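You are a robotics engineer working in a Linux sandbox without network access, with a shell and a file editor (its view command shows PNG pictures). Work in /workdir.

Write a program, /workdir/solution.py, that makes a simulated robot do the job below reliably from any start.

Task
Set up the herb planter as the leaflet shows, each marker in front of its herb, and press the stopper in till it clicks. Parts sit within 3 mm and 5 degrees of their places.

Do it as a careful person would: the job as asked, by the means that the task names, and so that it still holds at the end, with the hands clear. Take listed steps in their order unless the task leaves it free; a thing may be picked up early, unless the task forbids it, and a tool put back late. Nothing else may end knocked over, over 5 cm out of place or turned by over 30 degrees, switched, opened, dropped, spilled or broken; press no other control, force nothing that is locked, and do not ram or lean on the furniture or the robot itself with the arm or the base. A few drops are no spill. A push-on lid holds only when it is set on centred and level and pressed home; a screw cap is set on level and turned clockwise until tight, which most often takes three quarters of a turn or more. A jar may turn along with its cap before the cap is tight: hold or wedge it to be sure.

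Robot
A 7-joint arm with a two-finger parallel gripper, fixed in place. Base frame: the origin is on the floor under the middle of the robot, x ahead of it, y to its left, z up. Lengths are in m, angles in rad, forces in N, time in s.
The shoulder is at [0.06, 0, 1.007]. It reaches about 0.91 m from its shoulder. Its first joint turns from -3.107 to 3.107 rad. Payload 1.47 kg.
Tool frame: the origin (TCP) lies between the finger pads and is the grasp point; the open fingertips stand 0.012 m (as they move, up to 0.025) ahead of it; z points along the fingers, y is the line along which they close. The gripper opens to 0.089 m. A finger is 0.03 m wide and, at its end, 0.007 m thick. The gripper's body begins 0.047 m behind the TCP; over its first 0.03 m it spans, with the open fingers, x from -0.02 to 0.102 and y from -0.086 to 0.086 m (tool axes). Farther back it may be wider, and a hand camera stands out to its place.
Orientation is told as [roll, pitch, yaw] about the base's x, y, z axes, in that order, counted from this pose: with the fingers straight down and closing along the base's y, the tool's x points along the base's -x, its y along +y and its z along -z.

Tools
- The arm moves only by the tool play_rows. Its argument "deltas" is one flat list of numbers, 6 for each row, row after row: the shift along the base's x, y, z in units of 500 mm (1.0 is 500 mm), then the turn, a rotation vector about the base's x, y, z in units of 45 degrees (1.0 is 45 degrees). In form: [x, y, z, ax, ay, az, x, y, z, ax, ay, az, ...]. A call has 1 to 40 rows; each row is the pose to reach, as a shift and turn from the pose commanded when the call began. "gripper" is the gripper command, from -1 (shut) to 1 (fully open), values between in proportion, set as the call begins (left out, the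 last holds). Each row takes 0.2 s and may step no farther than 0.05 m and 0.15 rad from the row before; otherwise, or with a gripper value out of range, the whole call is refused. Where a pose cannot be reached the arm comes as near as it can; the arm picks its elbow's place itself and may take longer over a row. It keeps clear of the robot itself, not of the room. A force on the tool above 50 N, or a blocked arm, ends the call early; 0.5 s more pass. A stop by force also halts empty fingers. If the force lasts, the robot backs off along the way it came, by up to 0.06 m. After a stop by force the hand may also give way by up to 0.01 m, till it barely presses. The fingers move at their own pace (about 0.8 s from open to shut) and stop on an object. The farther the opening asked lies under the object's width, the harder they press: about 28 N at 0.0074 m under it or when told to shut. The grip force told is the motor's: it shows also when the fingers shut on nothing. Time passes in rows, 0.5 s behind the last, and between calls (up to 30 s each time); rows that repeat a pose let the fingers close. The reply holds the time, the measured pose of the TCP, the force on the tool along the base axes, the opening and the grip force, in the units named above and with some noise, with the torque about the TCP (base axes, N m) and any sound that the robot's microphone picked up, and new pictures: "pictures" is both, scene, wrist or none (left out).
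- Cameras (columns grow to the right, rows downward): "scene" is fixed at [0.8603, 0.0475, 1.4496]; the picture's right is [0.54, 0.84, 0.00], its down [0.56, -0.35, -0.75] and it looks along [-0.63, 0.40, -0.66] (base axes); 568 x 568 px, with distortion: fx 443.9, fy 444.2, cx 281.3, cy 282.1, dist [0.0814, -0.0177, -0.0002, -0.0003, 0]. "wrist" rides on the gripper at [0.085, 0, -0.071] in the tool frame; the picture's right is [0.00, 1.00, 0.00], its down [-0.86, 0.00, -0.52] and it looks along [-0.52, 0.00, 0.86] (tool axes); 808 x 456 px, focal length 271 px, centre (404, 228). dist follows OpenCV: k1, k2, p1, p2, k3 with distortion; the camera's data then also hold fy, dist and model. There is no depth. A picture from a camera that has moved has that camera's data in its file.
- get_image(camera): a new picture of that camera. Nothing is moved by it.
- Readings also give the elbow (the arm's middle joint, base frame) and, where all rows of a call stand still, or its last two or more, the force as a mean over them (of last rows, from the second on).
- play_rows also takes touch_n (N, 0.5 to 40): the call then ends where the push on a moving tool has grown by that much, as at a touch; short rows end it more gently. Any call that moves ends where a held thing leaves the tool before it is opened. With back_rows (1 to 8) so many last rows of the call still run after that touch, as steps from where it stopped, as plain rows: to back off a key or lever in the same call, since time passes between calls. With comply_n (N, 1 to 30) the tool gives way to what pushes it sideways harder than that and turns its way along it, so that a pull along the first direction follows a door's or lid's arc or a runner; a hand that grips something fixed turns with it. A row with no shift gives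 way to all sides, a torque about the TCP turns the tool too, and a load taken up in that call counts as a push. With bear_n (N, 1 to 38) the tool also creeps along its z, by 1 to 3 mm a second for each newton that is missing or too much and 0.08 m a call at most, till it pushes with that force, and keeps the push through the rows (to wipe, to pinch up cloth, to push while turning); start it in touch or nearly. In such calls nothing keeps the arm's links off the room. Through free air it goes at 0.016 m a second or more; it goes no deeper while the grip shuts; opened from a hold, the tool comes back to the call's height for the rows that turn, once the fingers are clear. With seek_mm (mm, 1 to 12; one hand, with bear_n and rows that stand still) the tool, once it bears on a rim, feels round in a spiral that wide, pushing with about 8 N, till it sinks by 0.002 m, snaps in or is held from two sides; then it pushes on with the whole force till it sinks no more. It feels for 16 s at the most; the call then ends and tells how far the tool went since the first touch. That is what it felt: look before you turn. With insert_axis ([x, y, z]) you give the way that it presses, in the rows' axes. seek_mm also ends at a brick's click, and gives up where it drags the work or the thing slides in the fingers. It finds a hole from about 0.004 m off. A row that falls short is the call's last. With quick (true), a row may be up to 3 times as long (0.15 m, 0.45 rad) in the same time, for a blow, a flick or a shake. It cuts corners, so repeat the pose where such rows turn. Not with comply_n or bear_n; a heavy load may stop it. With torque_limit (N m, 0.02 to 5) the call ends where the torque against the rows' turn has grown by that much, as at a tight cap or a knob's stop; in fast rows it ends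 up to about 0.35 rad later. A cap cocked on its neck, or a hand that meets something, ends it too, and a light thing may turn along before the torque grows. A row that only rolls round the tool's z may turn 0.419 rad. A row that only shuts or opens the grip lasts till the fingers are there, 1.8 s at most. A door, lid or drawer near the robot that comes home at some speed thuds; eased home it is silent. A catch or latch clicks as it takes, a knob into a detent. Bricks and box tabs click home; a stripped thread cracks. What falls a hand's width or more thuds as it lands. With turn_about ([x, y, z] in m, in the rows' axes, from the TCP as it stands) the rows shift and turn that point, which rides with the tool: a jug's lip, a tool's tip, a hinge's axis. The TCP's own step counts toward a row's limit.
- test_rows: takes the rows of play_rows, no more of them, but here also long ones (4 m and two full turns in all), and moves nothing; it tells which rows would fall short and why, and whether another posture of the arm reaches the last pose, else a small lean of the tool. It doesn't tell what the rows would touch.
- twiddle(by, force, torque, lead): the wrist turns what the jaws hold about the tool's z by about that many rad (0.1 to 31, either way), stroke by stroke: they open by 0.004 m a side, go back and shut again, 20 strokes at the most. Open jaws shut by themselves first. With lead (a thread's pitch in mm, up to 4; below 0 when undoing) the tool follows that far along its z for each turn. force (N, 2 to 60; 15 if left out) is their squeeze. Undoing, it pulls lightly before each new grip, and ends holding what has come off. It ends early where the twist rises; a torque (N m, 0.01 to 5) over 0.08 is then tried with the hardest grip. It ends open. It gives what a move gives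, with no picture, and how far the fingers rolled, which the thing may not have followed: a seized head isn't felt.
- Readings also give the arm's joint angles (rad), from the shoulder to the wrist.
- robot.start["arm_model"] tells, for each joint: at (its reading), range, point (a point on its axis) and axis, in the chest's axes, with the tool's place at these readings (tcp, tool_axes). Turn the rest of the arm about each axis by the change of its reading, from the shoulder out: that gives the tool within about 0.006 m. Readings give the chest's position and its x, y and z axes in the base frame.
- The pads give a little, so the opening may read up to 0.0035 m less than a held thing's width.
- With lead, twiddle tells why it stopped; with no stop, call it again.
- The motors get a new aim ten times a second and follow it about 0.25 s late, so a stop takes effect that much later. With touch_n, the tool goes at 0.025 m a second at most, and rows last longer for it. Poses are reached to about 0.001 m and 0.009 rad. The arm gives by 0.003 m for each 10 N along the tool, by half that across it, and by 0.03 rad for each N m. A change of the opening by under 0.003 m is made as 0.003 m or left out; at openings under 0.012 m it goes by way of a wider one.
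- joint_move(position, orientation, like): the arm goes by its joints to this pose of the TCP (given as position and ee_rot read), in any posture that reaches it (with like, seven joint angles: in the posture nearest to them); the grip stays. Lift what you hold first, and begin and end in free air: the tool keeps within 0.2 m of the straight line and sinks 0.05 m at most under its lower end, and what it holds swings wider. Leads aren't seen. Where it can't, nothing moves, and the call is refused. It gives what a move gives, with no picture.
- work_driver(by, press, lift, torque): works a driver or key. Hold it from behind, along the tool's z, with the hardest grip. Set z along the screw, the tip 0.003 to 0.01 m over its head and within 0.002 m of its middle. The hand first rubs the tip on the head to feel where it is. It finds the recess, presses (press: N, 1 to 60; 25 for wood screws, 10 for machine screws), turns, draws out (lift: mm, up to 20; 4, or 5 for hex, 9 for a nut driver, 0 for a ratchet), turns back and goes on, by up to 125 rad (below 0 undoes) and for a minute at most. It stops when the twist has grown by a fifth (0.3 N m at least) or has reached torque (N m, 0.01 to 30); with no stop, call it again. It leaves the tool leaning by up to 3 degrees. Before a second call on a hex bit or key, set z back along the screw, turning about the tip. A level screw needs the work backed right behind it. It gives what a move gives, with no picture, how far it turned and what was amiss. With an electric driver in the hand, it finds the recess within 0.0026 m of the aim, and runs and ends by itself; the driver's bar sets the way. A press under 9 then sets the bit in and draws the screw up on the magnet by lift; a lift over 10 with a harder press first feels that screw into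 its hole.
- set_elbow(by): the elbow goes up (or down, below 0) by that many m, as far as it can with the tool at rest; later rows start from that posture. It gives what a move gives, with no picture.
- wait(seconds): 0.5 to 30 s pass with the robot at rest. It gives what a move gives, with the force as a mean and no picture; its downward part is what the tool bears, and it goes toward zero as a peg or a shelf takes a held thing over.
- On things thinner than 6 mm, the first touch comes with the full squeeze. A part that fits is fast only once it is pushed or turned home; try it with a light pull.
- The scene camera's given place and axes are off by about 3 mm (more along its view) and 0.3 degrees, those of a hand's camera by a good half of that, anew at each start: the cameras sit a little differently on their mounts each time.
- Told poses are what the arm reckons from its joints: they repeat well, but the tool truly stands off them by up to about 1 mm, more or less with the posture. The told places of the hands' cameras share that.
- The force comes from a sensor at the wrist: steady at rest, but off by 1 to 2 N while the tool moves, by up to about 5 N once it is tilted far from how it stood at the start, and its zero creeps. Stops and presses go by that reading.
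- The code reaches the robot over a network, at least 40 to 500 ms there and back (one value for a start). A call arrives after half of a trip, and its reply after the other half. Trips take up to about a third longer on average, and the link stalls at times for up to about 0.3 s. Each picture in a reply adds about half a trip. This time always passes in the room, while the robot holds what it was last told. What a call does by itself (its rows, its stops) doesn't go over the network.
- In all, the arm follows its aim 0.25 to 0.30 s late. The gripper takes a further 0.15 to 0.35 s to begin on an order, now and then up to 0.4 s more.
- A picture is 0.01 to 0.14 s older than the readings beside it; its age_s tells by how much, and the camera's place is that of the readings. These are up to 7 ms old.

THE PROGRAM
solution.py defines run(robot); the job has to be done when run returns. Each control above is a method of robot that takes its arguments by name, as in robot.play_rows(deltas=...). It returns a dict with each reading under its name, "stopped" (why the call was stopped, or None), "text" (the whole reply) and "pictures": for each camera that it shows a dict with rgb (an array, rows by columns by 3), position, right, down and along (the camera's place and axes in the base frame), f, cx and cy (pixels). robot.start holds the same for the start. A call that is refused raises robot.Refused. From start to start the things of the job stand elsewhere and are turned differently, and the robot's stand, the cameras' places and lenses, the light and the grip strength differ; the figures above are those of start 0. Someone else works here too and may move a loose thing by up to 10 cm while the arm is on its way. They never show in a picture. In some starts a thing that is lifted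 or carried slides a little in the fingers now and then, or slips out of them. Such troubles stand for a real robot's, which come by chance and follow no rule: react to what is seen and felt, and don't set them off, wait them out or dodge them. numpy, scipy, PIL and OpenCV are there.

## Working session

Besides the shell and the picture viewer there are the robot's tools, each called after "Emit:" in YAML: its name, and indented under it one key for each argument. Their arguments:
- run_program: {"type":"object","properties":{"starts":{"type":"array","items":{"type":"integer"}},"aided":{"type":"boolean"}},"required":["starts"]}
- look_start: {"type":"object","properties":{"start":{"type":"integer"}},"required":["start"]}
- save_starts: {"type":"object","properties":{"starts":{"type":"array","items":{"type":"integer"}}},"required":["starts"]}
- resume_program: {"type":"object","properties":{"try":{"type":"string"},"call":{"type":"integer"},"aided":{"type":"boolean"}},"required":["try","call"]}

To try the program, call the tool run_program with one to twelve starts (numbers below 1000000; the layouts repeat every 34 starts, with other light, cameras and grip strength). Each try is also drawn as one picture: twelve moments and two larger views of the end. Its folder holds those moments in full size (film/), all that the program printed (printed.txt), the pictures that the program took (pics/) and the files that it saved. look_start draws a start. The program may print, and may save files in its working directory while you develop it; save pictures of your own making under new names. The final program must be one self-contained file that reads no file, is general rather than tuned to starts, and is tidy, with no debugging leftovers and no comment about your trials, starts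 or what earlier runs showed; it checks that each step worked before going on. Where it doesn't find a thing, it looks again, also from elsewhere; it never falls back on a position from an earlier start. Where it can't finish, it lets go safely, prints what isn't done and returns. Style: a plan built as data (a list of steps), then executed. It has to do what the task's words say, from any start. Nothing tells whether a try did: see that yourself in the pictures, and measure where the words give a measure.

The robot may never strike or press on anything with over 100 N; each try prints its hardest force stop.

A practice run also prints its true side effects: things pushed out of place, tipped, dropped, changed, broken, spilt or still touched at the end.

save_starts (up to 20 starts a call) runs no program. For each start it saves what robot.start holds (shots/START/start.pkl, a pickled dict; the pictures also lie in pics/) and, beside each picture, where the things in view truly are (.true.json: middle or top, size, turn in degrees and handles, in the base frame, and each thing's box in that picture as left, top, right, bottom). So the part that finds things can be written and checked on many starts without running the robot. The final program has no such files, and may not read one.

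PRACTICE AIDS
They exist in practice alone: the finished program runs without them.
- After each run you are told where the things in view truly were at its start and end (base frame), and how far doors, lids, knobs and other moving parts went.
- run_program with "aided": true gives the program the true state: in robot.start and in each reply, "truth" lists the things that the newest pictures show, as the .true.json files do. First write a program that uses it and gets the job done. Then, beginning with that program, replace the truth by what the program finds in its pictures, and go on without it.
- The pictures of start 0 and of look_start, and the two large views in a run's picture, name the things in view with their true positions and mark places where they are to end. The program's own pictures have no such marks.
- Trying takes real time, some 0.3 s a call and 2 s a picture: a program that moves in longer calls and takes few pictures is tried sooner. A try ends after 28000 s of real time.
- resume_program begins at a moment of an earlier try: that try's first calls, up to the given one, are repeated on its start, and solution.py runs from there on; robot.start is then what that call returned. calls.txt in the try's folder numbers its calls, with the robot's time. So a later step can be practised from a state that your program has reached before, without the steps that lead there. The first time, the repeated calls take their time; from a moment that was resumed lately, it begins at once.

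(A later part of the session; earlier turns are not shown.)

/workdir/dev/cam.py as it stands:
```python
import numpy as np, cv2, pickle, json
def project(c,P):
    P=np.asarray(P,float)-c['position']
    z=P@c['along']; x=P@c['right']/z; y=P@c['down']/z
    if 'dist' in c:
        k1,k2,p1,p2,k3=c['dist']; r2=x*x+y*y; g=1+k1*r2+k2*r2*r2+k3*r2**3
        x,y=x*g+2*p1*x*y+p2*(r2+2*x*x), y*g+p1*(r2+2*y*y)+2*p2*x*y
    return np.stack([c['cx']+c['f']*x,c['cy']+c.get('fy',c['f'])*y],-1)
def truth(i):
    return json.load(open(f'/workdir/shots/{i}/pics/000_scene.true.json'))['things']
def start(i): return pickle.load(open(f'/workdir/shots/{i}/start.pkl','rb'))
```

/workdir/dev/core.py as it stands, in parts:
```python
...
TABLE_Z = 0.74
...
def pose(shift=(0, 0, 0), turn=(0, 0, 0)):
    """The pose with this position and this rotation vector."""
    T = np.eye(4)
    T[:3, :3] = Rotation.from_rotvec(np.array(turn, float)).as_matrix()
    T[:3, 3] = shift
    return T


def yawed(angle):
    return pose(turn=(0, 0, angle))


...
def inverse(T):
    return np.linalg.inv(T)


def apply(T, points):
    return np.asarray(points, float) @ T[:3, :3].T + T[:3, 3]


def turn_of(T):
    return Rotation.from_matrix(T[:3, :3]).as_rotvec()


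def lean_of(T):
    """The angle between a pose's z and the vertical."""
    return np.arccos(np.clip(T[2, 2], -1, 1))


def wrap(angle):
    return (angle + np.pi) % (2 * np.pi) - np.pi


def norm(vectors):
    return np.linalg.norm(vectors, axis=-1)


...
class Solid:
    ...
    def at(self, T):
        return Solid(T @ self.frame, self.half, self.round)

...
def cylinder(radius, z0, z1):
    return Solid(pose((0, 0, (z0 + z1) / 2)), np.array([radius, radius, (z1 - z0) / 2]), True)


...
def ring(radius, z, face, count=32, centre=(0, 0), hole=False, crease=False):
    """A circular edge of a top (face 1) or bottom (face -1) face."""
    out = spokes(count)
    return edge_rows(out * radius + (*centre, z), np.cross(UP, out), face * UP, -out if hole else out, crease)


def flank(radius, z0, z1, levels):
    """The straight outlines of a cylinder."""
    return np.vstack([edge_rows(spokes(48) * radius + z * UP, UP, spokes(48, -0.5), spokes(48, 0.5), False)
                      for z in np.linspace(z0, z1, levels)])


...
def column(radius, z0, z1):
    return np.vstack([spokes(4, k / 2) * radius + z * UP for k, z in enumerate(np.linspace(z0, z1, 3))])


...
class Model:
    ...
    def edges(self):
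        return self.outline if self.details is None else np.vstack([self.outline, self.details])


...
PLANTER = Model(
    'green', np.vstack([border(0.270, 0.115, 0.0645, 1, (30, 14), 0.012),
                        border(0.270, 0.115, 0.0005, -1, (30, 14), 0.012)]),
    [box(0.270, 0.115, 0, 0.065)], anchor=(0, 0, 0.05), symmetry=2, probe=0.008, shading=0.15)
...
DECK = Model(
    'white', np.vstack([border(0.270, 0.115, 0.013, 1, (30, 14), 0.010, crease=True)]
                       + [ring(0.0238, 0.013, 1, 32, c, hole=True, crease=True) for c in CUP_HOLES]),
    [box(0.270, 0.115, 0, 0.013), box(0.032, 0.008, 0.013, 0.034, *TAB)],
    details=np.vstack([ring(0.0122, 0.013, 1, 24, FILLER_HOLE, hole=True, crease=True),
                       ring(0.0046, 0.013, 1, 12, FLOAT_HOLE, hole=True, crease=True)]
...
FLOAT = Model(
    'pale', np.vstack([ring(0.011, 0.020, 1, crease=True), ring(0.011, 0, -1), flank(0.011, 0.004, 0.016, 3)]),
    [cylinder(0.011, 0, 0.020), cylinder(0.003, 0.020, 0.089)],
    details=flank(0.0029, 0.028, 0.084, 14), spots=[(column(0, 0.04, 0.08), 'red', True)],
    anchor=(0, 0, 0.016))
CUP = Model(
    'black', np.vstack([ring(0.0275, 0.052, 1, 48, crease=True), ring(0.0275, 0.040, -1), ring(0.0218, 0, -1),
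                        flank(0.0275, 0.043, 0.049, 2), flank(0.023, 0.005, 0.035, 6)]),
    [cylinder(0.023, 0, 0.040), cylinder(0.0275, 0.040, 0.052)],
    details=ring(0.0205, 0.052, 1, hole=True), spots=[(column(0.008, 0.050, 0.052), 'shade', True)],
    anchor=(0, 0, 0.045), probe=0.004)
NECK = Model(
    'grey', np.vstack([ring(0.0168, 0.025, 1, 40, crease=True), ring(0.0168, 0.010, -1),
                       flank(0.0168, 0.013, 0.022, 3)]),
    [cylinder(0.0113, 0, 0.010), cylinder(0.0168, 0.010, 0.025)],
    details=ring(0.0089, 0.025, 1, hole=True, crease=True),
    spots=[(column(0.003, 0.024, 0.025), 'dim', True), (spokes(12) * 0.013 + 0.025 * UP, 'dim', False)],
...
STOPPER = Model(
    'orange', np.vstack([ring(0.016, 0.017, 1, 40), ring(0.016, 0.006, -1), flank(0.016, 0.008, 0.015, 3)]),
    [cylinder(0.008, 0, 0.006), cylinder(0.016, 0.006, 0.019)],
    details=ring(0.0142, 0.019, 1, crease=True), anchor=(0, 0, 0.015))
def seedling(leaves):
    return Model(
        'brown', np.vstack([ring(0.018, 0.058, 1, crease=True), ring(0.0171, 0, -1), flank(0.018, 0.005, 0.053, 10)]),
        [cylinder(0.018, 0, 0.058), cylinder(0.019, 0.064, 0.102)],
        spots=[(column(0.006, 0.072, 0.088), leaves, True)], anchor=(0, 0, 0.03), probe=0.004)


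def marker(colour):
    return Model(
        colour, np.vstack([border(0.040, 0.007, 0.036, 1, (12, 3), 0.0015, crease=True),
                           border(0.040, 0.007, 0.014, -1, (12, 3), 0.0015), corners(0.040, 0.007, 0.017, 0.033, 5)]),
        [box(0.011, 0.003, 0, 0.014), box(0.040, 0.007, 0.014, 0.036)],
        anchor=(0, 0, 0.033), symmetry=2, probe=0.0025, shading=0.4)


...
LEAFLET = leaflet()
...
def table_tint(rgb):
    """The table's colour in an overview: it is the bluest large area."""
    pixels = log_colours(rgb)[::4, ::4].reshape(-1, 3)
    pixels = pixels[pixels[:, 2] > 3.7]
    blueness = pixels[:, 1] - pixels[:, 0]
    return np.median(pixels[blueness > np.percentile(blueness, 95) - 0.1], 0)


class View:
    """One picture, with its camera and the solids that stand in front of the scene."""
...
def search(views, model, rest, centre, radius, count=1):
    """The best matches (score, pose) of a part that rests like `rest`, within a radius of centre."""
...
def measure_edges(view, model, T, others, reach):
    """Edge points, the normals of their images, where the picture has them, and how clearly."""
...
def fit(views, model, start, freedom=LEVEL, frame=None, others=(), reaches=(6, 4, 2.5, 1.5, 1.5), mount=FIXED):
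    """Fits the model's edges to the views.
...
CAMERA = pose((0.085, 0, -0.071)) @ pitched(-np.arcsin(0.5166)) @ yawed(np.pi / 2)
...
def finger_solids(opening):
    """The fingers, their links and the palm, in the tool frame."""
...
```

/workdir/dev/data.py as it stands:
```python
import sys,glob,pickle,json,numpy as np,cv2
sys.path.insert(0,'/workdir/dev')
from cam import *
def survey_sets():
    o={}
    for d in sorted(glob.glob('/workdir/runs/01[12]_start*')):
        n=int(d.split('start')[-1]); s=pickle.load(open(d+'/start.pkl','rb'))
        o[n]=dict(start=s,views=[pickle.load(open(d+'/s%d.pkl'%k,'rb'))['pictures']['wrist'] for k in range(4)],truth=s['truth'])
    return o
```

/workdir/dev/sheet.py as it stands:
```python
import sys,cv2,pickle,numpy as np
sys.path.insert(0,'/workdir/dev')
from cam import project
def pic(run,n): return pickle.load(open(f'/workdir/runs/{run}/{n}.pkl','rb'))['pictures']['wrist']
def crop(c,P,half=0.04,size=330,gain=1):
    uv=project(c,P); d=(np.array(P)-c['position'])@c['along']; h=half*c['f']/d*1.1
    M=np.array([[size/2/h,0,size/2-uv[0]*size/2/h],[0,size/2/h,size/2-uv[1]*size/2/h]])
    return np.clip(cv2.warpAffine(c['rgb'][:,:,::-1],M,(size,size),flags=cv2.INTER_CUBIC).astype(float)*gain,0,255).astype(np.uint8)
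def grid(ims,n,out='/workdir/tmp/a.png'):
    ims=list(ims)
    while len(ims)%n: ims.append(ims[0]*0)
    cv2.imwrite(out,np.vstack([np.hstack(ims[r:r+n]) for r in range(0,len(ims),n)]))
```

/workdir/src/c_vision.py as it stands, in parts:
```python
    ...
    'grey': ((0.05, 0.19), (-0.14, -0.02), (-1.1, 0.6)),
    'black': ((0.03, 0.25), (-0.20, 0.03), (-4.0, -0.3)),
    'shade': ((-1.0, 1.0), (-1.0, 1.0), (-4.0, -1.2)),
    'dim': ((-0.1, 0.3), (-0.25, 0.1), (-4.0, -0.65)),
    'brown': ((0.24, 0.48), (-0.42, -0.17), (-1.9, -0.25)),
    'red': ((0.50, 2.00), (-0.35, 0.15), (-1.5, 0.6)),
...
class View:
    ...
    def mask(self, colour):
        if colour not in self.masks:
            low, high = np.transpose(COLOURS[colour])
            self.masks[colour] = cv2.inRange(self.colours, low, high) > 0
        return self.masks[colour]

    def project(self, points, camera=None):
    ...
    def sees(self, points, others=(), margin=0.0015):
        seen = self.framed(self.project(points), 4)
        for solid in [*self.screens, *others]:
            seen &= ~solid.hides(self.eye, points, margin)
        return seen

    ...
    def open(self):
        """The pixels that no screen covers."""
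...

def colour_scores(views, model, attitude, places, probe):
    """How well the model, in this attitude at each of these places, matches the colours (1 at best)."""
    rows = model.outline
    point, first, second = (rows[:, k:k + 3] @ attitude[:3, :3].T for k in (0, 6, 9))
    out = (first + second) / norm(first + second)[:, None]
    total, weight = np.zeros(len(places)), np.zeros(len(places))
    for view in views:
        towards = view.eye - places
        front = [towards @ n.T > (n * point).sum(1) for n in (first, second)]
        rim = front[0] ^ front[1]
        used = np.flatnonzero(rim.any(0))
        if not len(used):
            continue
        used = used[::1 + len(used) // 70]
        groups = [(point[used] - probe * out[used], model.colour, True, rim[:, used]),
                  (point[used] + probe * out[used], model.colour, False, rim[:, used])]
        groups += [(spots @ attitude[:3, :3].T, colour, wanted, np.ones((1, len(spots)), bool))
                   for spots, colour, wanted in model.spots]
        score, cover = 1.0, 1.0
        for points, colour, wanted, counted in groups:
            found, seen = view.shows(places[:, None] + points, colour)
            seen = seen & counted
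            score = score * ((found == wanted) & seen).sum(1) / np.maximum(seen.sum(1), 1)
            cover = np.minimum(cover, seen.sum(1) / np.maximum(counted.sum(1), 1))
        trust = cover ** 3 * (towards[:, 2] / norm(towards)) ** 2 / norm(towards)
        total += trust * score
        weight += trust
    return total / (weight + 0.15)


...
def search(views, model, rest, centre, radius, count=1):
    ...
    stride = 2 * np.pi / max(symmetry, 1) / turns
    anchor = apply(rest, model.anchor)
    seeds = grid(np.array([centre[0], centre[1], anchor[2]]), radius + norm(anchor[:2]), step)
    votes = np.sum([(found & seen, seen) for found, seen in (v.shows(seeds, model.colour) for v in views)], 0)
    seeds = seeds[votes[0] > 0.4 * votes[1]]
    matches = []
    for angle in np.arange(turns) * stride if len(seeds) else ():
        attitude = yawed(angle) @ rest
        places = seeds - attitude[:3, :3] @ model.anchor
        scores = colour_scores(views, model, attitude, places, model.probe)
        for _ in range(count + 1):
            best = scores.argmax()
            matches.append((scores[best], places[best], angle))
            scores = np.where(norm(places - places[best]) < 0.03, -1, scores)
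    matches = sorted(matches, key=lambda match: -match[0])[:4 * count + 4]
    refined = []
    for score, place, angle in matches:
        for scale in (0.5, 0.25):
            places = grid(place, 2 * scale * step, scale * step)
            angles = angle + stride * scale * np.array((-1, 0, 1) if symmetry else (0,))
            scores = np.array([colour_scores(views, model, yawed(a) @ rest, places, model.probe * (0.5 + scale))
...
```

```bash
cd /workdir && cat > tmp/t1.py <<'E'
from data import *
from core import *
import time,sys
def mkview(c,tint,opening=0.089):
    v=View(c,tint)
    if 'dist' not in c:
        tool=v.told@inverse(CAMERA); v.screens=[s.at(tool) for s in finger_solids(opening)]
    return v
M={'green herb planter':PLANTER,'planter deck':DECK,'water level float':FLOAT,'planting cup':CUP,'filler neck':NECK,'filler stopper':STOPPER,'rosemary seedling':seedling('dark leaves'),'purple basil seedling':seedling('purple leaves'),'golden thyme seedling':seedling('golden leaves'),'rosemary marker':marker('blue'),'basil marker':marker('purple'),'thyme marker':marker('yellow'),'leaflet':LEAFLET}
if __name__=='__main__':
  only=[int(a) for a in sys.argv[1:]]
  for n,d in survey_sets().items():
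    if only and n not in only: continue
    tint=np.median([table_tint(c['rgb']) for c in d['views']],0)
    views=[mkview(c,tint) for c in d['views']]
    pl=d['truth'][0]['centre']; line='%d'%n; t0=time.time(); tt=[]
    for name,m in M.items():
        T=[t for t in d['truth'] if t['name']==name]; k=max(len(T),1); t1=time.time()
        r=search(views,m,pose((0,0,TABLE_Z+(0.004 if 'marker' in name else 0))),pl,0.65,k+1); tt.append(time.time()-t1)
        line=' |'+name.split()[-1][:3]
        for j,(s,P) in enumerate(r):
            if T and j<k:
                t=min(T,key=lambda t:norm(np.array(t['centre'][:2])-P[:2,3])); c=np.array(t['centre'][:2])
                if name=='leaflet': c=c-0.0965*yawed(np.radians(t['yaw']))[:2,1]
                line+=' %.2f/%dmm'%(s,1000*norm(c-P[:2,3]))
                if m.symmetry: line+='/%d'%np.degrees(wrap((turn_of(P)[2]-np.radians(t['yaw']))*m.symmetry)/m.symmetry)
            else: line+=' (%.2f)'%s
        print(line,'t%.1f'%tt[-1],end='',flush=True)
    print()
E
OMP_NUM_THREADS=1 OPENBLAS_NUM_THREADS=1 PYTHONPATH=$PYTHONPATH:dev timeout 200 python3 tmp/t1.py 34
```

```text
 |pla 0.91/3mm/0 (0.64) t1.4 |dec 0.93/3mm/1 (0.54) t12.9 |flo 0.82/1mm (0.05) t4.3 |cup 0.63/0mm 0.58/4mm 0.46/7mm (0.19) t0.7 |nec 0.79/2mm (0.32) t1.8 |sto 0.81/0mm (0.24) t0.1 |see 0.43/4mm (0.06) t0.1 |see 0.35/3mm (0.04) t0.1 |see 0.25/1mm (0.04) t0.1 |mar 0.42/3mm/-3 t0.3 |mar 0.58/0mm/-3 (0.32) t0.3 |mar 0.77/0mm/0 (0.39) t0.5 |lea (0.80) (0.69) t11.8
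```

```bash
cd /workdir && python3 - <<'E'
s=open('src/c_vision.py').read()
s=s.replace('''def colour_scores(views, model, attitude, places, probe):''','''def colour_scores(views, model, attitude, places, probe, samples=70):''')
s=s.replace("used = used[::1 + len(used) // 70]","used = used[::1 + len(used) // samples]")
s=s.replace('''        places = seeds - attitude[:3, :3] @ model.anchor
        scores = colour_scores(views, model, attitude, places, model.probe)
''','''        places = seeds - attitude[:3, :3] @ model.anchor
        if len(places) > 300:
            places = places[np.argsort(-colour_scores(views, model, attitude, places, model.probe, 12))[:200]]
        scores = colour_scores(views, model, attitude, places, model.probe)
''')
open('src/c_vision.py','w').write(s)
E
cat src/[a-c]_*.py > dev/core.py; cat > dev/py <<'E'
#!/bin/bash
cd /workdir; OMP_NUM_THREADS=1 OPENBLAS_NUM_THREADS=1 PYTHONPATH=$PYTHONPATH:dev:tmp exec python3 "$@"
E
chmod +x dev/py; (dev/py tmp/t1.py 34 35 36 37 50 > tmp/o1.txt &  dev/py tmp/t1.py 60 61 64 65 66 > tmp/o2.txt; wait); cat tmp/o1.txt tmp/o2.txt
```

```text
 |pla 0.91/3mm/0 (0.64) t1.6 |dec 0.93/3mm/1 (0.54) t6.8 |flo 0.82/1mm (0.05) t4.3 |cup 0.63/0mm 0.58/4mm 0.46/7mm (0.21) t0.5 |nec 0.79/2mm (0.32) t1.0 |sto 0.81/0mm (0.24) t0.1 |see 0.43/4mm (0.06) t0.2 |see 0.35/3mm (0.04) t0.2 |see 0.25/1mm (0.04) t0.2 |mar 0.42/3mm/-3 t0.6 |mar 0.58/0mm/-3 (0.32) t0.6 |mar 0.77/0mm/0 (0.39) t1.0 |lea (0.80) (0.69) t10.4
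 |pla 0.89/3mm/0 (0.44) t1.9 |dec 0.92/3mm/0 (0.53) t6.4 |flo 0.84/1mm (0.13) t1.3 |cup 0.67/0mm 0.65/1mm 0.63/1mm (0.24) t0.5 |nec 0.88/1mm (0.16) t0.9 |sto 0.85/0mm (0.22) t0.2 |see 0.19/2mm (0.08) t0.2 |see 0.27/5mm (0.02) t0.1 |see 0.15/9mm (0.03) t0.1 |mar 0.46/2mm/0 (0.25) t0.5 |mar 0.54/1mm/3 (0.28) t0.7 |mar 0.77/1mm/0 (0.43) t1.0 |lea 0.92/1mm/-1 (0.68) t9.8
 |pla 0.86/0mm/-1 (0.60) t1.7 |dec 0.94/2mm/0 (0.52) t7.7 |flo 0.79/0mm (0.05) t2.4 |cup 0.59/1mm 0.59/4mm 0.20/444mm (0.17) t0.5 |nec 0.87/1mm (0.18) t0.9 |sto 0.59/0mm (0.23) t0.1 |see 0.18/5mm (0.09) t0.1 |see 0.37/4mm (0.03) t0.2 |see 0.24/9mm (0.08) t0.2 |mar 0.34/5mm/-3 t0.5 |mar 0.48/2mm/3 (0.26) t0.4 |mar 0.64/2mm/0 (0.42) t0.7 |lea (0.75) (0.73) t9.1
 |pla 0.93/3mm/0 (0.64) t1.6 |dec 0.94/2mm/0 (0.49) t5.8 |flo 0.78/2mm (0.20) t2.3 |cup 0.71/4mm 0.67/2mm 0.58/7mm (0.34) t0.5 |nec 0.81/2mm (0.27) t0.8 |sto 0.70/4mm (0.26) t0.1 |see 0.38/5mm (0.07) t0.2 |see 0.33/4mm (0.00) t0.2 |see 0.15/5mm (0.03) t0.2 |mar 0.41/3mm/-2 (0.23) t0.4 |mar 0.56/4mm/-6 (0.30) t0.5 |mar 0.66/2mm/1 (0.34) t0.8 |lea (0.76) (0.65) t9.6
 |pla 0.90/3mm/0 (0.56) t1.5 |dec 0.92/2mm/1 (0.56) t5.7 |flo 0.83/0mm (0.07) t1.1 |cup 0.71/3mm 0.59/2mm 0.51/4mm (0.24) t0.5 |nec 0.72/0mm (0.24) t0.8 |sto 0.69/0mm (0.24) t0.1 |see 0.19/5mm (0.03) t0.1 |see 0.24/14mm (0.04) t0.1 |see 0.14/8mm (0.00) t0.1 |mar 0.33/2mm/0 t0.4 |mar 0.53/2mm/0 (0.24) t0.6 |mar 0.84/0mm/-4 (0.42) t1.1 |lea (0.89) (0.76) t9.3
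 |pla 0.91/3mm/0 (0.65) t1.3 |dec 0.94/1mm/0 (0.53) t7.3 |flo 0.67/0mm (0.04) t4.0 |cup 0.71/0mm 0.66/4mm 0.57/2mm (0.26) t0.5 |nec 0.72/2mm (0.24) t0.8 |sto 0.60/3mm (0.30) t0.1 |see 0.16/10mm (0.11) t0.2 |see 0.24/4mm (0.10) t0.1 |see 0.09/8mm (0.03) t0.1 |mar 0.47/2mm/-3 t0.4 |mar 0.60/2mm/0 t0.4 |mar 0.62/1mm/0 (0.48) t0.7 |lea (0.92) (0.70) t9.8
 |pla 0.85/4mm/0 (0.63) t1.7 |dec 0.93/6mm/-1 (0.53) t7.4 |flo 0.72/4mm (0.05) t3.1 |cup 0.57/7mm 0.54/7mm 0.50/7mm (0.22) t0.6 |nec 0.61/5mm (0.20) t1.2 |sto 0.75/4mm (0.23) t0.2 |see 0.17/7mm (0.10) t0.2 |see 0.36/4mm (0.06) t0.2 |see 0.18/6mm (0.07) t0.1 |mar 0.40/6mm/-1 (0.25) t0.6 |mar 0.42/6mm/2 (0.31) t0.7 |mar 0.77/7mm/2 (0.43) t0.9 |lea (0.88) (0.67) t9.5
 |pla 0.86/3mm/0 t1.7 |dec 0.93/2mm/2 (0.51) t7.9 |flo 0.89/2mm (0.04) t2.0 |cup 0.83/3mm 0.66/4mm 0.43/2mm (0.12) t0.4 |nec 0.75/0mm (0.31) t1.0 |sto 0.74/3mm (0.25) t0.3 |see 0.25/6mm (0.10) t0.1 |see 0.30/4mm (0.00) t0.1 |see 0.12/5mm (0.06) t0.1 |mar 0.45/1mm/0 t0.5 |mar 0.57/3mm/6 (0.29) t0.5 |mar 0.66/2mm/-4 (0.47) t0.8 |lea (0.67) (0.63) t9.7
 |pla 0.91/0mm/0 (0.54) t2.0 |dec 0.92/4mm/0 (0.52) t7.6 |flo 0.87/0mm (0.03) t2.1 |cup 0.65/3mm 0.62/4mm 0.56/2mm (0.33) t0.6 |nec 0.79/0mm (0.20) t1.1 |sto 0.67/0mm (0.27) t0.2 |see 0.08/4mm (0.03) t0.2 |see 0.20/12mm (0.08) t0.2 |see 0.25/1mm (0.02) t0.2 |mar 0.40/0mm/-4 (0.13) t0.7 |mar 0.48/4mm/-4 (0.26) t0.7 |mar 0.57/3mm/6 (0.43) t0.8 |lea (0.73) (0.73) t8.9
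 |pla 0.92/0mm/-2 (0.67) t1.3 |dec 0.93/1mm/0 (0.56) t5.9 |flo 0.72/1mm (0.03) t1.3 |cup 0.69/3mm 0.64/2mm 0.59/2mm (0.18) t0.5 |nec 0.85/4mm (0.18) t1.0 |sto 0.86/1mm (0.19) t0.2 |see 0.23/5mm (0.13) t0.2 |see 0.22/6mm (0.04) t0.2 |see 0.26/10mm (0.02) t0.2 |mar 0.49/2mm/-1 (0.31) t0.7 |mar 0.57/0mm/2 (0.30) t0.7 |mar 0.75/1mm/-1 (0.44) t0.9 |lea (0.90) (0.67) t9.4
```

```bash
cd /workdir && cat > tmp/v1.py <<'E'
from t1 import *
from sheet import crop,grid as sgrid
ims=[]
for n,d in list(survey_sets().items())[:10]:
    tint=np.median([table_tint(c['rgb']) for c in d['views']],0)
    print(n,[t['name'] for t in d['truth'] if t['name'] not in M], [t['name'] for t in truth(n%34) if t['name'] not in M or t['name']=='leaflet'])
    if n not in (35,60,65,50): continue
    for name,lv in (('rosemary seedling','dark leaves'),('purple basil seedling','purple leaves'),('golden thyme seedling','golden leaves')):
        t=[t for t in d['truth'] if t['name']==name][0]; P=np.array(t['centre'])
        vs=sorted([mkview(c,tint) for c in d['views']],key=lambda v:norm(v.project(P)-(404,200)))[:2]
        for v in vs:
            a=crop(v.lens,P,0.07,130,1.5)
            m=np.zeros(v.image.shape,np.uint8); m[v.mask('brown')]=(200,120,50); m[v.mask(lv)]=(0,255,0)
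            b=crop(dict(v.lens,rgb=m),P,0.07,130)
            ims+=[a,b]
sgrid(ims,12)
E
dev/py tmp/v1.py
```

```text
34 ['butter portion', 'stock carton'] []
35 ['marker holder'] []
36 ['stock carton'] ['marker holder']
37 ['butter portion', 'stock carton'] ['stock carton', 'butter portion']
50 [] ['marker holder']
60 ['marker holder'] ['marker holder', 'leaflet']
61 [] []
64 ['marker holder'] []
65 ['marker holder'] ['marker holder']
66 ['marker holder'] []
```

View /workdir/tmp/a.png

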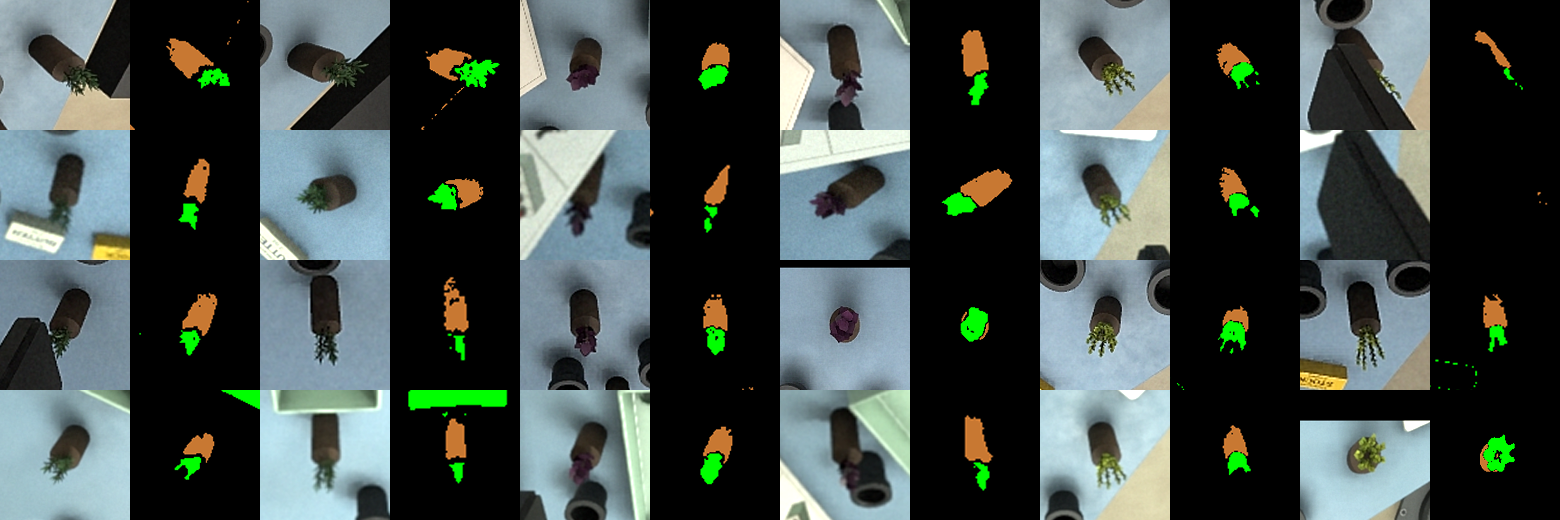

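```bash
cd /workdir && cat > tmp/v2.py <<'E'
from t1 import *
np.set_printoptions(precision=2,suppress=True,linewidth=200)
for n,d in list(survey_sets().items())[:10]:
    tint=np.median([table_tint(c['rgb']) for c in d['views']],0)
    views=[mkview(c,tint) for c in d['views']]
    o={}
    for t in d['truth']:
        for key,pts in (('seedling',column(0.009,0.008,0.035)),('cup',column(0.014,0.005,0.025))):
          if t['name'].endswith(key):
            P=np.array([*t['centre'][:2],TABLE_Z])+pts
            for v in views:
                w=v.eye-P[0]
                if norm(w[:2])<0.15 or norm(w[:2])>0.4: continue
                s=v.sees(P); uv=np.round(v.project(P[s])).astype(int)
                o.setdefault(key,[]).append(v.colours[uv[:,1],uv[:,0]])
    print(n,*[(k,np.percentile(np.vstack(x),[10,50,90],axis=0).T.round(2).tolist()) for k,x in o.items()])
E
dev/py tmp/v2.py
```

```text
34 ('cup', [[0.08, 0.14, 0.17], [-0.12, -0.08, -0.03], [-2.58, -1.37, -0.78]]) ('seedling', [[0.27, 0.33, 0.36], [-0.3, -0.27, -0.23], [-1.34, -1.05, -0.79]])
35 ('cup', [[0.03, 0.11, 0.15], [-0.11, -0.07, -0.03], [-2.64, -1.48, -0.8]]) ('seedling', [[0.25, 0.29, 0.33], [-0.29, -0.23, -0.19], [-1.53, -1.38, -1.11]])
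36 ('cup', [[0.05, 0.13, 0.19], [-0.11, -0.07, -0.02], [-2.73, -1.15, -0.7]]) ('seedling', [[0.3, 0.32, 0.37], [-0.31, -0.26, -0.22], [-1.26, -1.03, -0.91]])
37 ('cup', [[0.08, 0.13, 0.18], [-0.13, -0.08, -0.02], [-2.63, -1.3, -0.89]]) ('seedling', [[0.26, 0.32, 0.37], [-0.31, -0.25, -0.18], [-1.46, -1.18, -0.95]])
50 ('cup', [[-0.02, 0.08, 0.15], [-0.11, -0.07, -0.03], [-2.33, -1.37, -0.74]]) ('seedling', [[0.24, 0.31, 0.36], [-0.35, -0.27, -0.23], [-1.41, -1.21, -0.97]])
60 ('cup', [[0.02, 0.05, 0.15], [-0.1, -0.05, -0.01], [-2.41, -1.61, -0.88]]) ('seedling', [[0.22, 0.28, 0.33], [-0.3, -0.25, -0.21], [-1.6, -1.38, -1.19]])
61 ('cup', [[0.05, 0.14, 0.16], [-0.13, -0.08, -0.02], [-2.76, -1.31, -0.53]]) ('seedling', [[0.26, 0.29, 0.34], [-0.27, -0.23, -0.19], [-1.43, -1.21, -0.83]])
64 ('cup', [[0.06, 0.13, 0.17], [-0.12, -0.09, -0.03], [-2.79, -1.18, -0.65]]) ('seedling', [[0.25, 0.32, 0.35], [-0.28, -0.26, -0.2], [-1.41, -1.0, -0.82]])
65 ('cup', [[0.04, 0.12, 0.16], [-0.11, -0.09, -0.02], [-2.71, -1.43, -0.86]]) ('seedling', [[0.25, 0.29, 0.33], [-0.31, -0.27, -0.23], [-1.43, -1.28, -1.08]])
66 ('cup', [[0.04, 0.08, 0.15], [-0.11, -0.06, -0.03], [-1.69, -1.4, -0.69]]) ('seedling', [[0.29, 0.31, 0.35], [-0.29, -0.26, -0.22], [-1.42, -1.22, -1.14]])
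```

```bash
cd /workdir && python3 - <<'E'
s=open('src/c_vision.py').read()
s=s.replace("'brown': ((0.24, 0.48), (-0.42, -0.17), (-1.9, -0.25)),","'brown': ((0.18, 0.48), (-0.42, -0.14), (-2.4, -0.25)),")
s=s.replace("'black': ((0.03, 0.25), (-0.20, 0.03), (-4.0, -0.3)),","'black': ((0.00, 0.22), (-0.16, 0.03), (-4.0, -0.3)),")
open('src/c_vision.py','w').write(s)
s=open('src/b_models.py').read()
s=s.replace("""        'brown', np.vstack([ring(0.018, 0.058, 1, crease=True), ring(0.0171, 0, -1), flank(0.018, 0.005, 0.053, 10)]),
        [cylinder(0.018, 0, 0.058), cylinder(0.019, 0.064, 0.102)],
        spots=[(column(0.006, 0.072, 0.088), leaves, True)], anchor=(0, 0, 0.03), probe=0.004)""","""        'brown', np.vstack([ring(0.0171, 0, -1), flank(0.018, 0.005, 0.053, 10)]),
        [cylinder(0.018, 0, 0.058), cylinder(0.019, 0.064, 0.102)], details=ring(0.018, 0.058, 1, crease=True),
        spots=[(column(0.004, 0.070, 0.084), leaves, True)], anchor=(0, 0, 0.025), probe=0.005)""")
open('src/b_models.py','w').write(s)
s=open('tmp/t1.py').read()
s=s.replace("    for name,m in M.items():\n","    for name,m in M.items():\n        if os.environ.get('ONLY') and not any(w in name for w in os.environ['ONLY'].split(',')): continue\n").replace("import time,sys","import time,sys,os")
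open('tmp/t1.py','w').write(s)
E
cat src/[a-c]_*.py > dev/core.py; ONLY=seed,cup dev/py tmp/t1.py
```

```text
 |cup 0.65/4mm 0.61/6mm 0.51/2mm (0.20) t1.1 |see 0.76/3mm (0.13) t0.2 |see 0.74/0mm (0.00) t0.2 |see 0.49/0mm (0.11) t0.2
 |cup 0.64/1mm 0.63/3mm 0.60/0mm (0.29) t0.6 |see 0.52/5mm (0.30) t0.2 |see 0.84/5mm t0.2 |see 0.33/0mm (0.05) t0.2
 |cup 0.72/5mm 0.60/9mm 0.56/1mm (0.21) t0.7 |see 0.49/2mm (0.15) t0.2 |see 0.70/2mm (0.08) t0.2 |see 0.59/2mm (0.08) t0.2
 |cup 0.72/2mm 0.70/6mm 0.67/5mm (0.29) t0.6 |see 0.65/2mm (0.26) t0.3 |see 0.72/4mm (0.00) t0.2 |see 0.37/1mm (0.06) t0.2
 |cup 0.63/5mm 0.62/5mm 0.57/7mm (0.28) t0.5 |see 0.64/3mm (0.04) t0.2 |see 0.62/3mm (0.00) t0.2 |see 0.46/5mm (0.03) t0.1
 |cup 0.69/3mm 0.58/4mm 0.58/4mm (0.31) t0.6 |see 0.51/3mm (0.23) t0.2 |see 0.71/6mm (0.06) t0.2 |see 0.41/5mm (0.02) t0.2
 |cup 0.62/9mm 0.55/11mm 0.43/7mm (0.23) t0.6 |see 0.62/2mm (0.15) t0.2 |see 0.64/3mm (0.00) t0.2 |see 0.52/3mm t0.1
 |cup 0.79/3mm 0.67/5mm 0.47/1mm (0.14) t0.5 |see 0.78/4mm (0.25) t0.2 |see 0.73/4mm (0.04) t0.2 |see 0.38/0mm (0.07) t0.3
 |cup 0.59/4mm 0.56/4mm 0.51/1mm (0.33) t0.6 |see 0.42/4mm (0.05) t0.2 |see 0.66/8mm (0.14) t0.1 |see 0.36/0mm (0.04) t0.1
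 |cup 0.59/3mm 0.57/2mm 0.46/0mm (0.29) t0.4 |see 0.63/4mm (0.10) t0.1 |see 0.68/5mm (0.09) t0.1 |see 0.23/11mm (0.05) t0.1
```

```bash
cd /workdir && cat > tmp/t2.py <<'E'
from t1 import *
from sheet import pic,crop,grid as sgrid
np.set_printoptions(precision=4,suppress=True,linewidth=200)
r=pickle.load(open('runs/010_start7/cup0.pkl','rb')); c=r['pictures']['wrist']; a=r['arm']
T=pose(a['position']); T[:3,:3]=Rotation.from_euler('xyz',a['ee_rot']).as_matrix()@np.diag([-1.,1,-1])
v=View(c,np.zeros(3)); print(inverse(T)@v.told); print(CAMERA)
print({k:v for k,v in c.items() if k!='rgb'})
for n in (0,1,2,7):
    s=start(n); T=pose(s['position']); T[:3,:3]=Rotation.from_euler('xyz',s['ee_rot']).as_matrix()@np.diag([-1.,1,-1])
    E=inverse(T@CAMERA)@View(s['pictures']['wrist'],np.zeros(3)).told; print(n,E[:3,3],turn_of(E),s['pictures']['wrist']['f'])
print(s.keys()); print(s['text']); print(s['arm_model'])
E
dev/py tmp/t2.py; ls runs/005_start2 runs/007_start2
```

```text
[[-0.0003 -0.8558 -0.5172  0.0835]
 [ 1.     -0.0007  0.0006 -0.0007]
 [-0.0009 -0.5172  0.8558 -0.07  ]
 [ 0.      0.      0.      1.    ]]
[[ 0.     -0.8562 -0.5166  0.085 ]
 [ 1.      0.      0.      0.    ]
 [ 0.     -0.5166  0.8562 -0.071 ]
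 [ 0.      0.      0.      1.    ]]
{'position': array([0.112 , 0.5218, 0.9045]), 'right': array([ 0.9951, -0.0993, -0.0021]), 'down': array([-0.084 , -0.8527,  0.5155]), 'along': array([-0.053 , -0.5128, -0.8569]), 'f': 270.9, 'cx': 404.0, 'cy': 228.0, 'age_s': 0.046}
0 [-0.0009 -0.0012  0.0007] [-0.      0.0003 -0.0006] 270.9
1 [-0.0011 -0.0004  0.0009] [-0.0007 -0.0015  0.0027] 270.9
2 [ 0.0005 -0.0011  0.0003] [ 0.0001 -0.0009  0.0011] 270.9
7 [-0.0002 -0.0016  0.0002] [-0.002  -0.0005  0.0001] 270.9
dict_keys(['stopped', 'text', 'time', 'position', 'ee_rot', 'force', 'ft_torque', 'gripper_width', 'grasp_force', 'joint angles', 'elbow', 'chest position', 'chest axes', 'pictures', 'arm_model'])
time: 0.0
position: [0.3448, 0.155, 1.0736]
ee_rot: [-0.002, 0.0, 0.002]
force: [0.0, 0.0, 0.0]
ft_torque: [0.0, 0.0, 0.0]
gripper_width: 0.0888
grasp_force: 0.1
joint angles: [1.093, -0.595, -0.431, 2.215, -0.239, 1.48, -2.391]
elbow: [0.0222, -0.121, 1.2759]
chest position: [0.0001, 0.0002, 1.0069]
chest axes: [[1.0, 0.0, 0.0], [0.0, 1.0, 0.0], [0.0, 0.0, 1.0]]
{'at': [1.09293, -0.59446, -0.43075, 2.21482, -0.23841, 1.48039, -2.39162], 'range': [[-3.05433, 3.05433], [-2.02458, 2.05949], [-3.05433, 3.05433], [-0.05236, 3.15905], [-3.05433, 3.05433], [-1.65806, 3.10669], [-3.05433, 3.05433]], 'point': [[0.06, 0.0, 0.0], [0.06, 0.0, 0.0], [-0.0155, -0.1457, 0.2427], [0.0222, -0.1207, 0.2695], [0.2889, 0.1034, 0.3135], [0.2889, 0.1034, 0.3135], [0.3445, 0.1552, 0.2165]], 'axis': [[0.0, 0.0, 1.0], [-0.888, 0.4599, 0.0], [-0.2576, -0.4973, 0.8285], [-0.6478, 0.7251, 0.2338], [0.728, 0.6796, -0.0904], [-0.6825, 0.7309, -0.0014], [0.0008, -0.0011, -1.0]], 'slides': [False, False, False, False, False, False, False], 'tcp': [0.3447, 0.155, 0.0667], 'tool_axes': [[-1.0, -0.0011, -0.0008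], [-0.0011, 1.0, -0.0011], [0.0008, -0.0011, -1.0]]}
runs/005_start2:
bas1.pkl
bas2.pkl
bas3.pkl
calls.txt
cup1.pkl
cup2.pkl
cup3.pkl
deck1.pkl
deck10.pkl
deck11.pkl
deck12.pkl
deck13.pkl
deck2.pkl
deck3.pkl
deck4.pkl
deck5.pkl
deck6.pkl
deck7.pkl
deck8.pkl
deck9.pkl
film
film.png
float1.pkl
float2.pkl
float3.pkl
mark1.pkl
mark2.pkl
mark3.pkl
neck1.pkl
neck2.pkl
neck3.pkl
pics
pl1.pkl
pl10.pkl
pl11.pkl
pl2.pkl
pl3.pkl
pl4.pkl
pl5.pkl
pl6.pkl
pl7.pkl
pl8.pkl
pl9.pkl
printed.txt
ros1.pkl
ros2.pkl
ros3.pkl
solution.py
stop1.pkl
stop2.pkl
stop3.pkl
thy1.pkl
thy2.pkl
thy3.pkl

runs/007_start2:
bas0.pkl
bas1.pkl
bas2.pkl
bas3.pkl
bas4.pkl
bas6.pkl
calls.txt
cup0.pkl
cup1.pkl
cup2.pkl
cup3.pkl
cup4.pkl
cup6.pkl
film
film.png
float0.pkl
float1.pkl
float2.pkl
float3.pkl
float4.pkl
float5.pkl
float6.pkl
mark0.pkl
mark1.pkl
mark2.pkl
mark3.pkl
mark4.pkl
mark5.pkl
mark6.pkl
neck0.pkl
neck1.pkl
neck2.pkl
neck3.pkl
neck4.pkl
neck5.pkl
neck6.pkl
pics
pl1.pkl
pl2.pkl
pl3.pkl
pl4.pkl
pl5.pkl
pl6.pkl
pl7.pkl
printed.txt
solution.py
stop0.pkl
stop1.pkl
stop2.pkl
stop3.pkl
stop4.pkl
stop6.pkl
thy0.pkl
thy1.pkl
thy2.pkl
thy3.pkl
thy4.pkl
thy6.pkl
```

```bash
cd /workdir && cat > tmp/t2.py <<'E'
from t1 import *
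from sheet import pic,crop,grid as sgrid
np.set_printoptions(precision=4,suppress=True,linewidth=200)
def tool(a):
    T=pose(a['position']); T[:3,:3]=Rotation.from_euler('xyz',a['ee_rot']).as_matrix()@np.diag([-1.,1,-1]); return T
for k in ['cup%d'%i for i in range(8)]+['neck%d'%i for i in range(8)]:
    r=pickle.load(open('runs/010_start7/%s.pkl'%k,'rb')); c=r['pictures']['wrist']; a=r['arm']
    E=inverse(tool(a))@View(c,np.zeros(3)).told; print(k,E[:3,3],turn_of(E@inverse(CAMERA)),a['time'],r.get('time'))
s=start(7); E=inverse(tool(s))@View(s['pictures']['wrist'],np.zeros(3)).told; print(E[:3,3],turn_of(E@inverse(CAMERA)))
print(r.keys(), r['text'])
for n in range(12):
    s=start(n); E=inverse(tool(s))@View(s['pictures']['wrist'],np.zeros(3)).told; print(n,E[:3,3],turn_of(E@inverse(CAMERA)))
E
dev/py tmp/t2.py
```

```text
cup0 [ 0.0835 -0.0007 -0.07  ] [-0.0009 -0.0007  0.0003] 53.9 None
cup1 [ 0.0847 -0.0007 -0.0702] [-0.0004 -0.0024 -0.0005] 55.6 None
cup2 [ 0.0847 -0.0006 -0.07  ] [ 0.0001 -0.0022 -0.0006] 58.2 None
cup3 [ 0.0849 -0.0006 -0.0702] [ 0.0006 -0.0023 -0.0015] 60.4 None
cup4 [ 0.0847  0.0009 -0.0701] [ 0.0001  0.001  -0.002 ] 64.9 None
cup5 [ 0.0846  0.0007 -0.0696] [-0.0003  0.0012 -0.0002] 66.2 None
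cup6 [ 0.0845  0.0008 -0.07  ] [ 0.0003  0.0008 -0.0001] 72.7 None
cup7 [ 0.0847  0.0006 -0.0706] [ 0.0005  0.0008 -0.0001] 75.9 None
neck0 [ 0.0843 -0.     -0.0699] [-0.001  -0.0003 -0.0012] 136.8 None
neck1 [ 0.0841  0.0001 -0.0702] [-0.0002  0.0007 -0.0007] 139.4 None
neck2 [ 0.0842 -0.0002 -0.0701] [-0.0021 -0.0011 -0.0017] 141.9 None
neck3 [ 0.0842 -0.0001 -0.07  ] [-0.0011 -0.0001 -0.0006] 144.3 None
neck4 [ 0.0858  0.0001 -0.07  ] [ 0.0006 -0.001  -0.0014] 149.4 None
neck5 [ 0.0857  0.0002 -0.0697] [-0.0011 -0.0005 -0.0016] 151.1 None
neck6 [ 0.0855  0.0003 -0.0701] [ 0.0009  0.0001 -0.0012] 154.3 None
neck7 [ 0.0859  0.0001 -0.0704] [ 0.0003 -0.0002 -0.0001] 157.5 None
[ 0.0863 -0.0002 -0.07  ] [ 0.0004 -0.002   0.0003]
dict_keys(['stopped', 'text', 'taken', 'truth', 'pictures', 'arm']) taken
0 [ 0.0857 -0.0009 -0.0698] [ 0.0001 -0.     -0.0007]
1 [ 0.0849 -0.0011 -0.07  ] [-0.0001 -0.0007  0.0031]
2 [ 0.0858  0.0005 -0.0702] [0.0002 0.0001 0.0014]
3 [ 0.0858 -0.0001 -0.0702] [-0.0002 -0.0002  0.0013]
4 [ 0.0861 -0.0005 -0.0703] [ 0.001   0.0001 -0.0005]
5 [ 0.0844  0.0001 -0.0701] [ 0.0008 -0.0022  0.0009]
6 [ 0.086   0.0005 -0.07  ] [ 0.0001 -0.002  -0.0003]
7 [ 0.0863 -0.0002 -0.07  ] [ 0.0004 -0.002   0.0003]
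8 [ 0.086  -0.0003 -0.0703] [ 0.0012 -0.0024  0.0007]
9 [ 0.0857  0.0004 -0.0702] [ 0.0009 -0.0014 -0.0018]
10 [ 0.0849  0.0007 -0.0699] [-0.0001 -0.0002  0.0013]
11 [ 0.085   0.0008 -0.07  ] [-0.0001 -0.0015  0.0009]
```

```bash
cd /workdir && cat > tmp/t2.py <<'E'
from t1 import *
np.set_printoptions(precision=4,suppress=True,linewidth=200)
def tool(a):
    T=pose(a['position']); T[:3,:3]=Rotation.from_euler('xyz',a['ee_rot']).as_matrix()@np.diag([-1.,1,-1]); return T
def d(c,a):
    A=View(c,np.zeros(3)).told@inverse(CAMERA); B=tool(a); return (A[:3,3]-B[:3,3])*1000,turn_of(A@inverse(B))*1000
np.set_printoptions(precision=1)
for k in [n+str(i) for n in ('float','deck','cup','ros','mark','neck','stop') for i in (2,5)]:
    r=pickle.load(open('runs/010_start7/%s.pkl'%k,'rb')); print(k,*d(r['pictures']['wrist'],r['arm']))
for n in range(8):
    s=start(n); print(n,*d(s['pictures']['wrist'],s))
E
dev/py tmp/t2.py
```

```text
float2 [-0.7 -0.4 -0.8] [-2.4  0.2  1. ]
float5 [-1.  -0.6 -1.2] [-0.1  0.7  0.7]
deck2 [-0.9 -0.  -0.9] [-0.8  0.5  1.3]
deck5 [-0.9 -0.4 -1.3] [-1.7  0.7 -0.3]
cup2 [-0.6 -0.4 -0.8] [-2.2  0.3  0.6]
cup5 [-0.7 -0.3 -1.5] [-1.  -0.7  0.2]
ros2 [-0.5  0.  -1.1] [-1.9 -0.5 -0.5]
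ros5 [-0.8 -0.6 -1.7] [-1.   1.1 -0.4]
mark2 [-0.3 -0.1 -1. ] [-2.2 -0.3 -0.7]
mark5 [-1.1 -0.5 -1.4] [-2.   1.1  0.7]
neck2 [-0.9 -0.3 -0.8] [-2.3  0.7  1.7]
neck5 [-0.7 -0.2 -1.3] [1.1 0.5 1.6]
stop2 [-0.7 -0.4 -0.9] [-2.3  0.6  0.8]
stop5 [-1.1 -0.3 -1. ] [-0.8  0.   1.2]
0 [-0.7 -0.8 -1.2] [-0.1 -0.   0.7]
1 [ 0.1 -1.4 -0.9] [ 0.1 -0.7 -3.1]
2 [-0.8  0.4 -0.8] [-0.2  0.1 -1.4]
3 [-0.8 -0.2 -0.8] [ 0.2 -0.2 -1.3]
4 [-1.1 -0.6 -0.7] [-1.   0.1  0.5]
5 [ 0.7 -0.  -0.7] [-0.8 -2.2 -0.9]
6 [-0.9  0.5 -0.8] [-0.1 -2.   0.3]
7 [-1.2 -0.2 -0.8] [-0.4 -2.  -0.3]
```

```bash
cd /workdir && cat > dev/draw.py <<'E'
from core import *
def overlay(v,model,T,others=(),half=None,size=400,gain=1.3,centre=None):
    P=apply(T,np.mean([s.frame[:3,3] for s in model.solids[:1]],0)) if centre is None else centre
    half=half or 1.3*norm(model.edges[:,:3]-model.edges[:,:3].mean(0)).max()
    uv=v.project(P); d=(P-v.eye)@v.camera[:3,2]; h=half*v.lens['f']/d
    k=size/2/h; A=np.array([[k,0,size/2-uv[0]*k],[0,k,size/2-uv[1]*k]])
    im=np.clip(cv2.warpAffine(v.lens['rgb'][:,:,::-1],A,(size,size),flags=cv2.INTER_CUBIC).astype(float)*gain,0,255).astype(np.uint8)
    pt,nr,found,cl=measure_edges(v,model,T,others,1.5)
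    for p,f,c in zip(v.project(pt),found,cl):
        good=c>0.3 and norm(p-f)<0.8
        cv2.circle(im,tuple(np.round((A@[*p,1])*8).astype(int)),10,(0,255,0) if good else (0,0,255),-1,cv2.LINE_AA,3)
    return im
E
cat > tmp/t3.py <<'E'
from t1 import *
from draw import *
from sheet import pic,grid as sgrid
np.set_printoptions(precision=2,suppress=True,linewidth=200)
tr={t['name']:t for t in truth(2)}
cs=[pic('005_start2','deck%d'%i) for i in range(1,12)]
tint=table_tint(start(2)['pictures']['scene']['rgb'])
tint=np.median([table_tint(c['rgb']) for c in cs],0)
views=[mkview(c,tint) for c in cs]
t=tr['planter deck']; print(t)
for i,v in enumerate(views):
    T=v.told@inverse(CAMERA); print(i,T[:3,3]*1000,np.degrees(np.arctan2(-T[0,1],T[1,1])).round(),np.degrees(np.pi-lean_of(T)).round())
s,T=search(views[:3],DECK,pose((0,0,TABLE_Z)),np.array(t['centre']),0.1)[0]
print(s,T[:3,3]*1000)
MOUNT=(0.003,0.003,0.005,0.006,0.006,0.006)
for sub in ([0,1,2,3,4,5,6,7,8,9,10],[0,1,2,3],[4,5,6,7],[0,2,4,6,8],[1,3,5,7,9]):
    t0=time.time()
    f=fit([views[i] for i in sub],DECK,T,(0.01,0.01,0.001,0.002,0.002,0.1),mount=MOUNT,reaches=(8,6,4,2.5,1.5,1.5))
    print(sub,f.pose[:3,3]*1000,np.degrees(turn_of(f.pose)),'q %.2f'%f.quality,f.points,f.mount[:3,3]*1000,turn_of(f.mount)*1000,'t%.1f'%(time.time()-t0))
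    if len(sub)>8: F=f
for v in views: v.camera=v.told@F.mount
for v in views:
    f=fit([v],DECK,F.pose,(0.01,0.01,0.003,0.002,0.002,0.1)); print(f.pose[:3,3]*1000,np.degrees(turn_of(f.pose)),'q %.2f'%f.quality,f.points)
sgrid([overlay(v,DECK,F.pose,size=520,gain=1) for v in views[:6]],3)
pickle.dump(F.mount,open('tmp/mount2.pkl','wb'))
E
dev/py tmp/t3.py
```

```text
{'name': 'planter deck', 'centre': [0.336, 0.328, 0.757], 'size': [0.27, 0.115, 0.034], 'yaw': -42.0, 'tilt': 0, 'foot_top_z': [0.74, 0.774], 'box': [292, 279, 423, 387]}
0 [370.12 337.94 844.48] 16.0 31.0
1 [362.46 305.22 844.55] -40.0 31.0
2 [336.7  292.42 844.76] -88.0 31.0
3 [311.83 301.06 844.03] -130.0 31.0
4 [299.17 324.24 844.38] -174.0 31.0
5 [307.29 350.88 844.7 ] 141.0 31.0
6 [332.36 364.01 844.07] 95.0 31.0
7 [389.09 284.48 935.61] 141.0 0.0
8 [404.66 336.71 934.69] -174.0 0.0
9 [380.71 381.96 935.07] -130.0 0.0
10 [332.   398.11 934.76] -88.0 0.0
0.9858756241559553 [334.8  329.96 740.  ]
[0, 1, 2, 3, 4, 5, 6, 7, 8, 9, 10] [335.17 328.39 739.1 ] [ -0.09  -0.02 -41.87] q 0.99 2638 [-0.19 -1.05  5.62] [-2.82  4.7   2.75] t0.6
[0, 1, 2, 3] [335.08 328.56 740.18] [ -0.01  -0.03 -41.74] q 1.00 921 [ 0.24 -1.05  4.35] [-1.98  2.79  0.18] t0.2
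[4, 5, 6, 7] [335.41 328.2  739.84] [ -0.01   0.02 -41.76] q 0.99 948 [ 0.37 -0.78  5.08] [-1.51  1.82  0.68] t0.2
[0, 2, 4, 6, 8] [335.27 328.34 739.21] [ -0.02  -0.01 -41.72] q 0.98 1154 [-0.23 -1.05  5.63] [-2.75  4.94  0.03] t0.2
[1, 3, 5, 7, 9] [335.11 328.42 739.05] [ -0.05  -0.02 -41.93] q 0.99 1228 [-0.08 -0.92  5.56] [-2.31  3.95  3.45] t0.2
[335.3  328.5  739.09] [ -0.04   0.   -41.92] q 1.00 223
[335.22 328.51 738.76] [ -0.08  -0.05 -41.91] q 0.99 251
[334.92 328.43 738.83] [ -0.11  -0.09 -41.86] q 1.00 229
[334.99 328.35 738.98] [ -0.11  -0.05 -41.88] q 1.00 218
[335.41 328.15 739.31] [ -0.11  -0.01 -41.87] q 1.00 224
[335.37 328.22 739.26] [ -0.07   0.05 -41.89] q 0.99 251
[335.31 328.26 739.4 ] [ -0.04   0.08 -41.86] q 1.00 223
[334.87 328.23 739.28] [ -0.09   0.   -41.82] q 0.99 251
[335.18 328.66 739.15] [ -0.15  -0.03 -41.81] q 0.99 256
[335.12 328.63 739.07] [ -0.13  -0.05 -41.8 ] q 1.00 256
[335.12 328.55 739.32] [ -0.13  -0.04 -41.79] q 0.99 256
```

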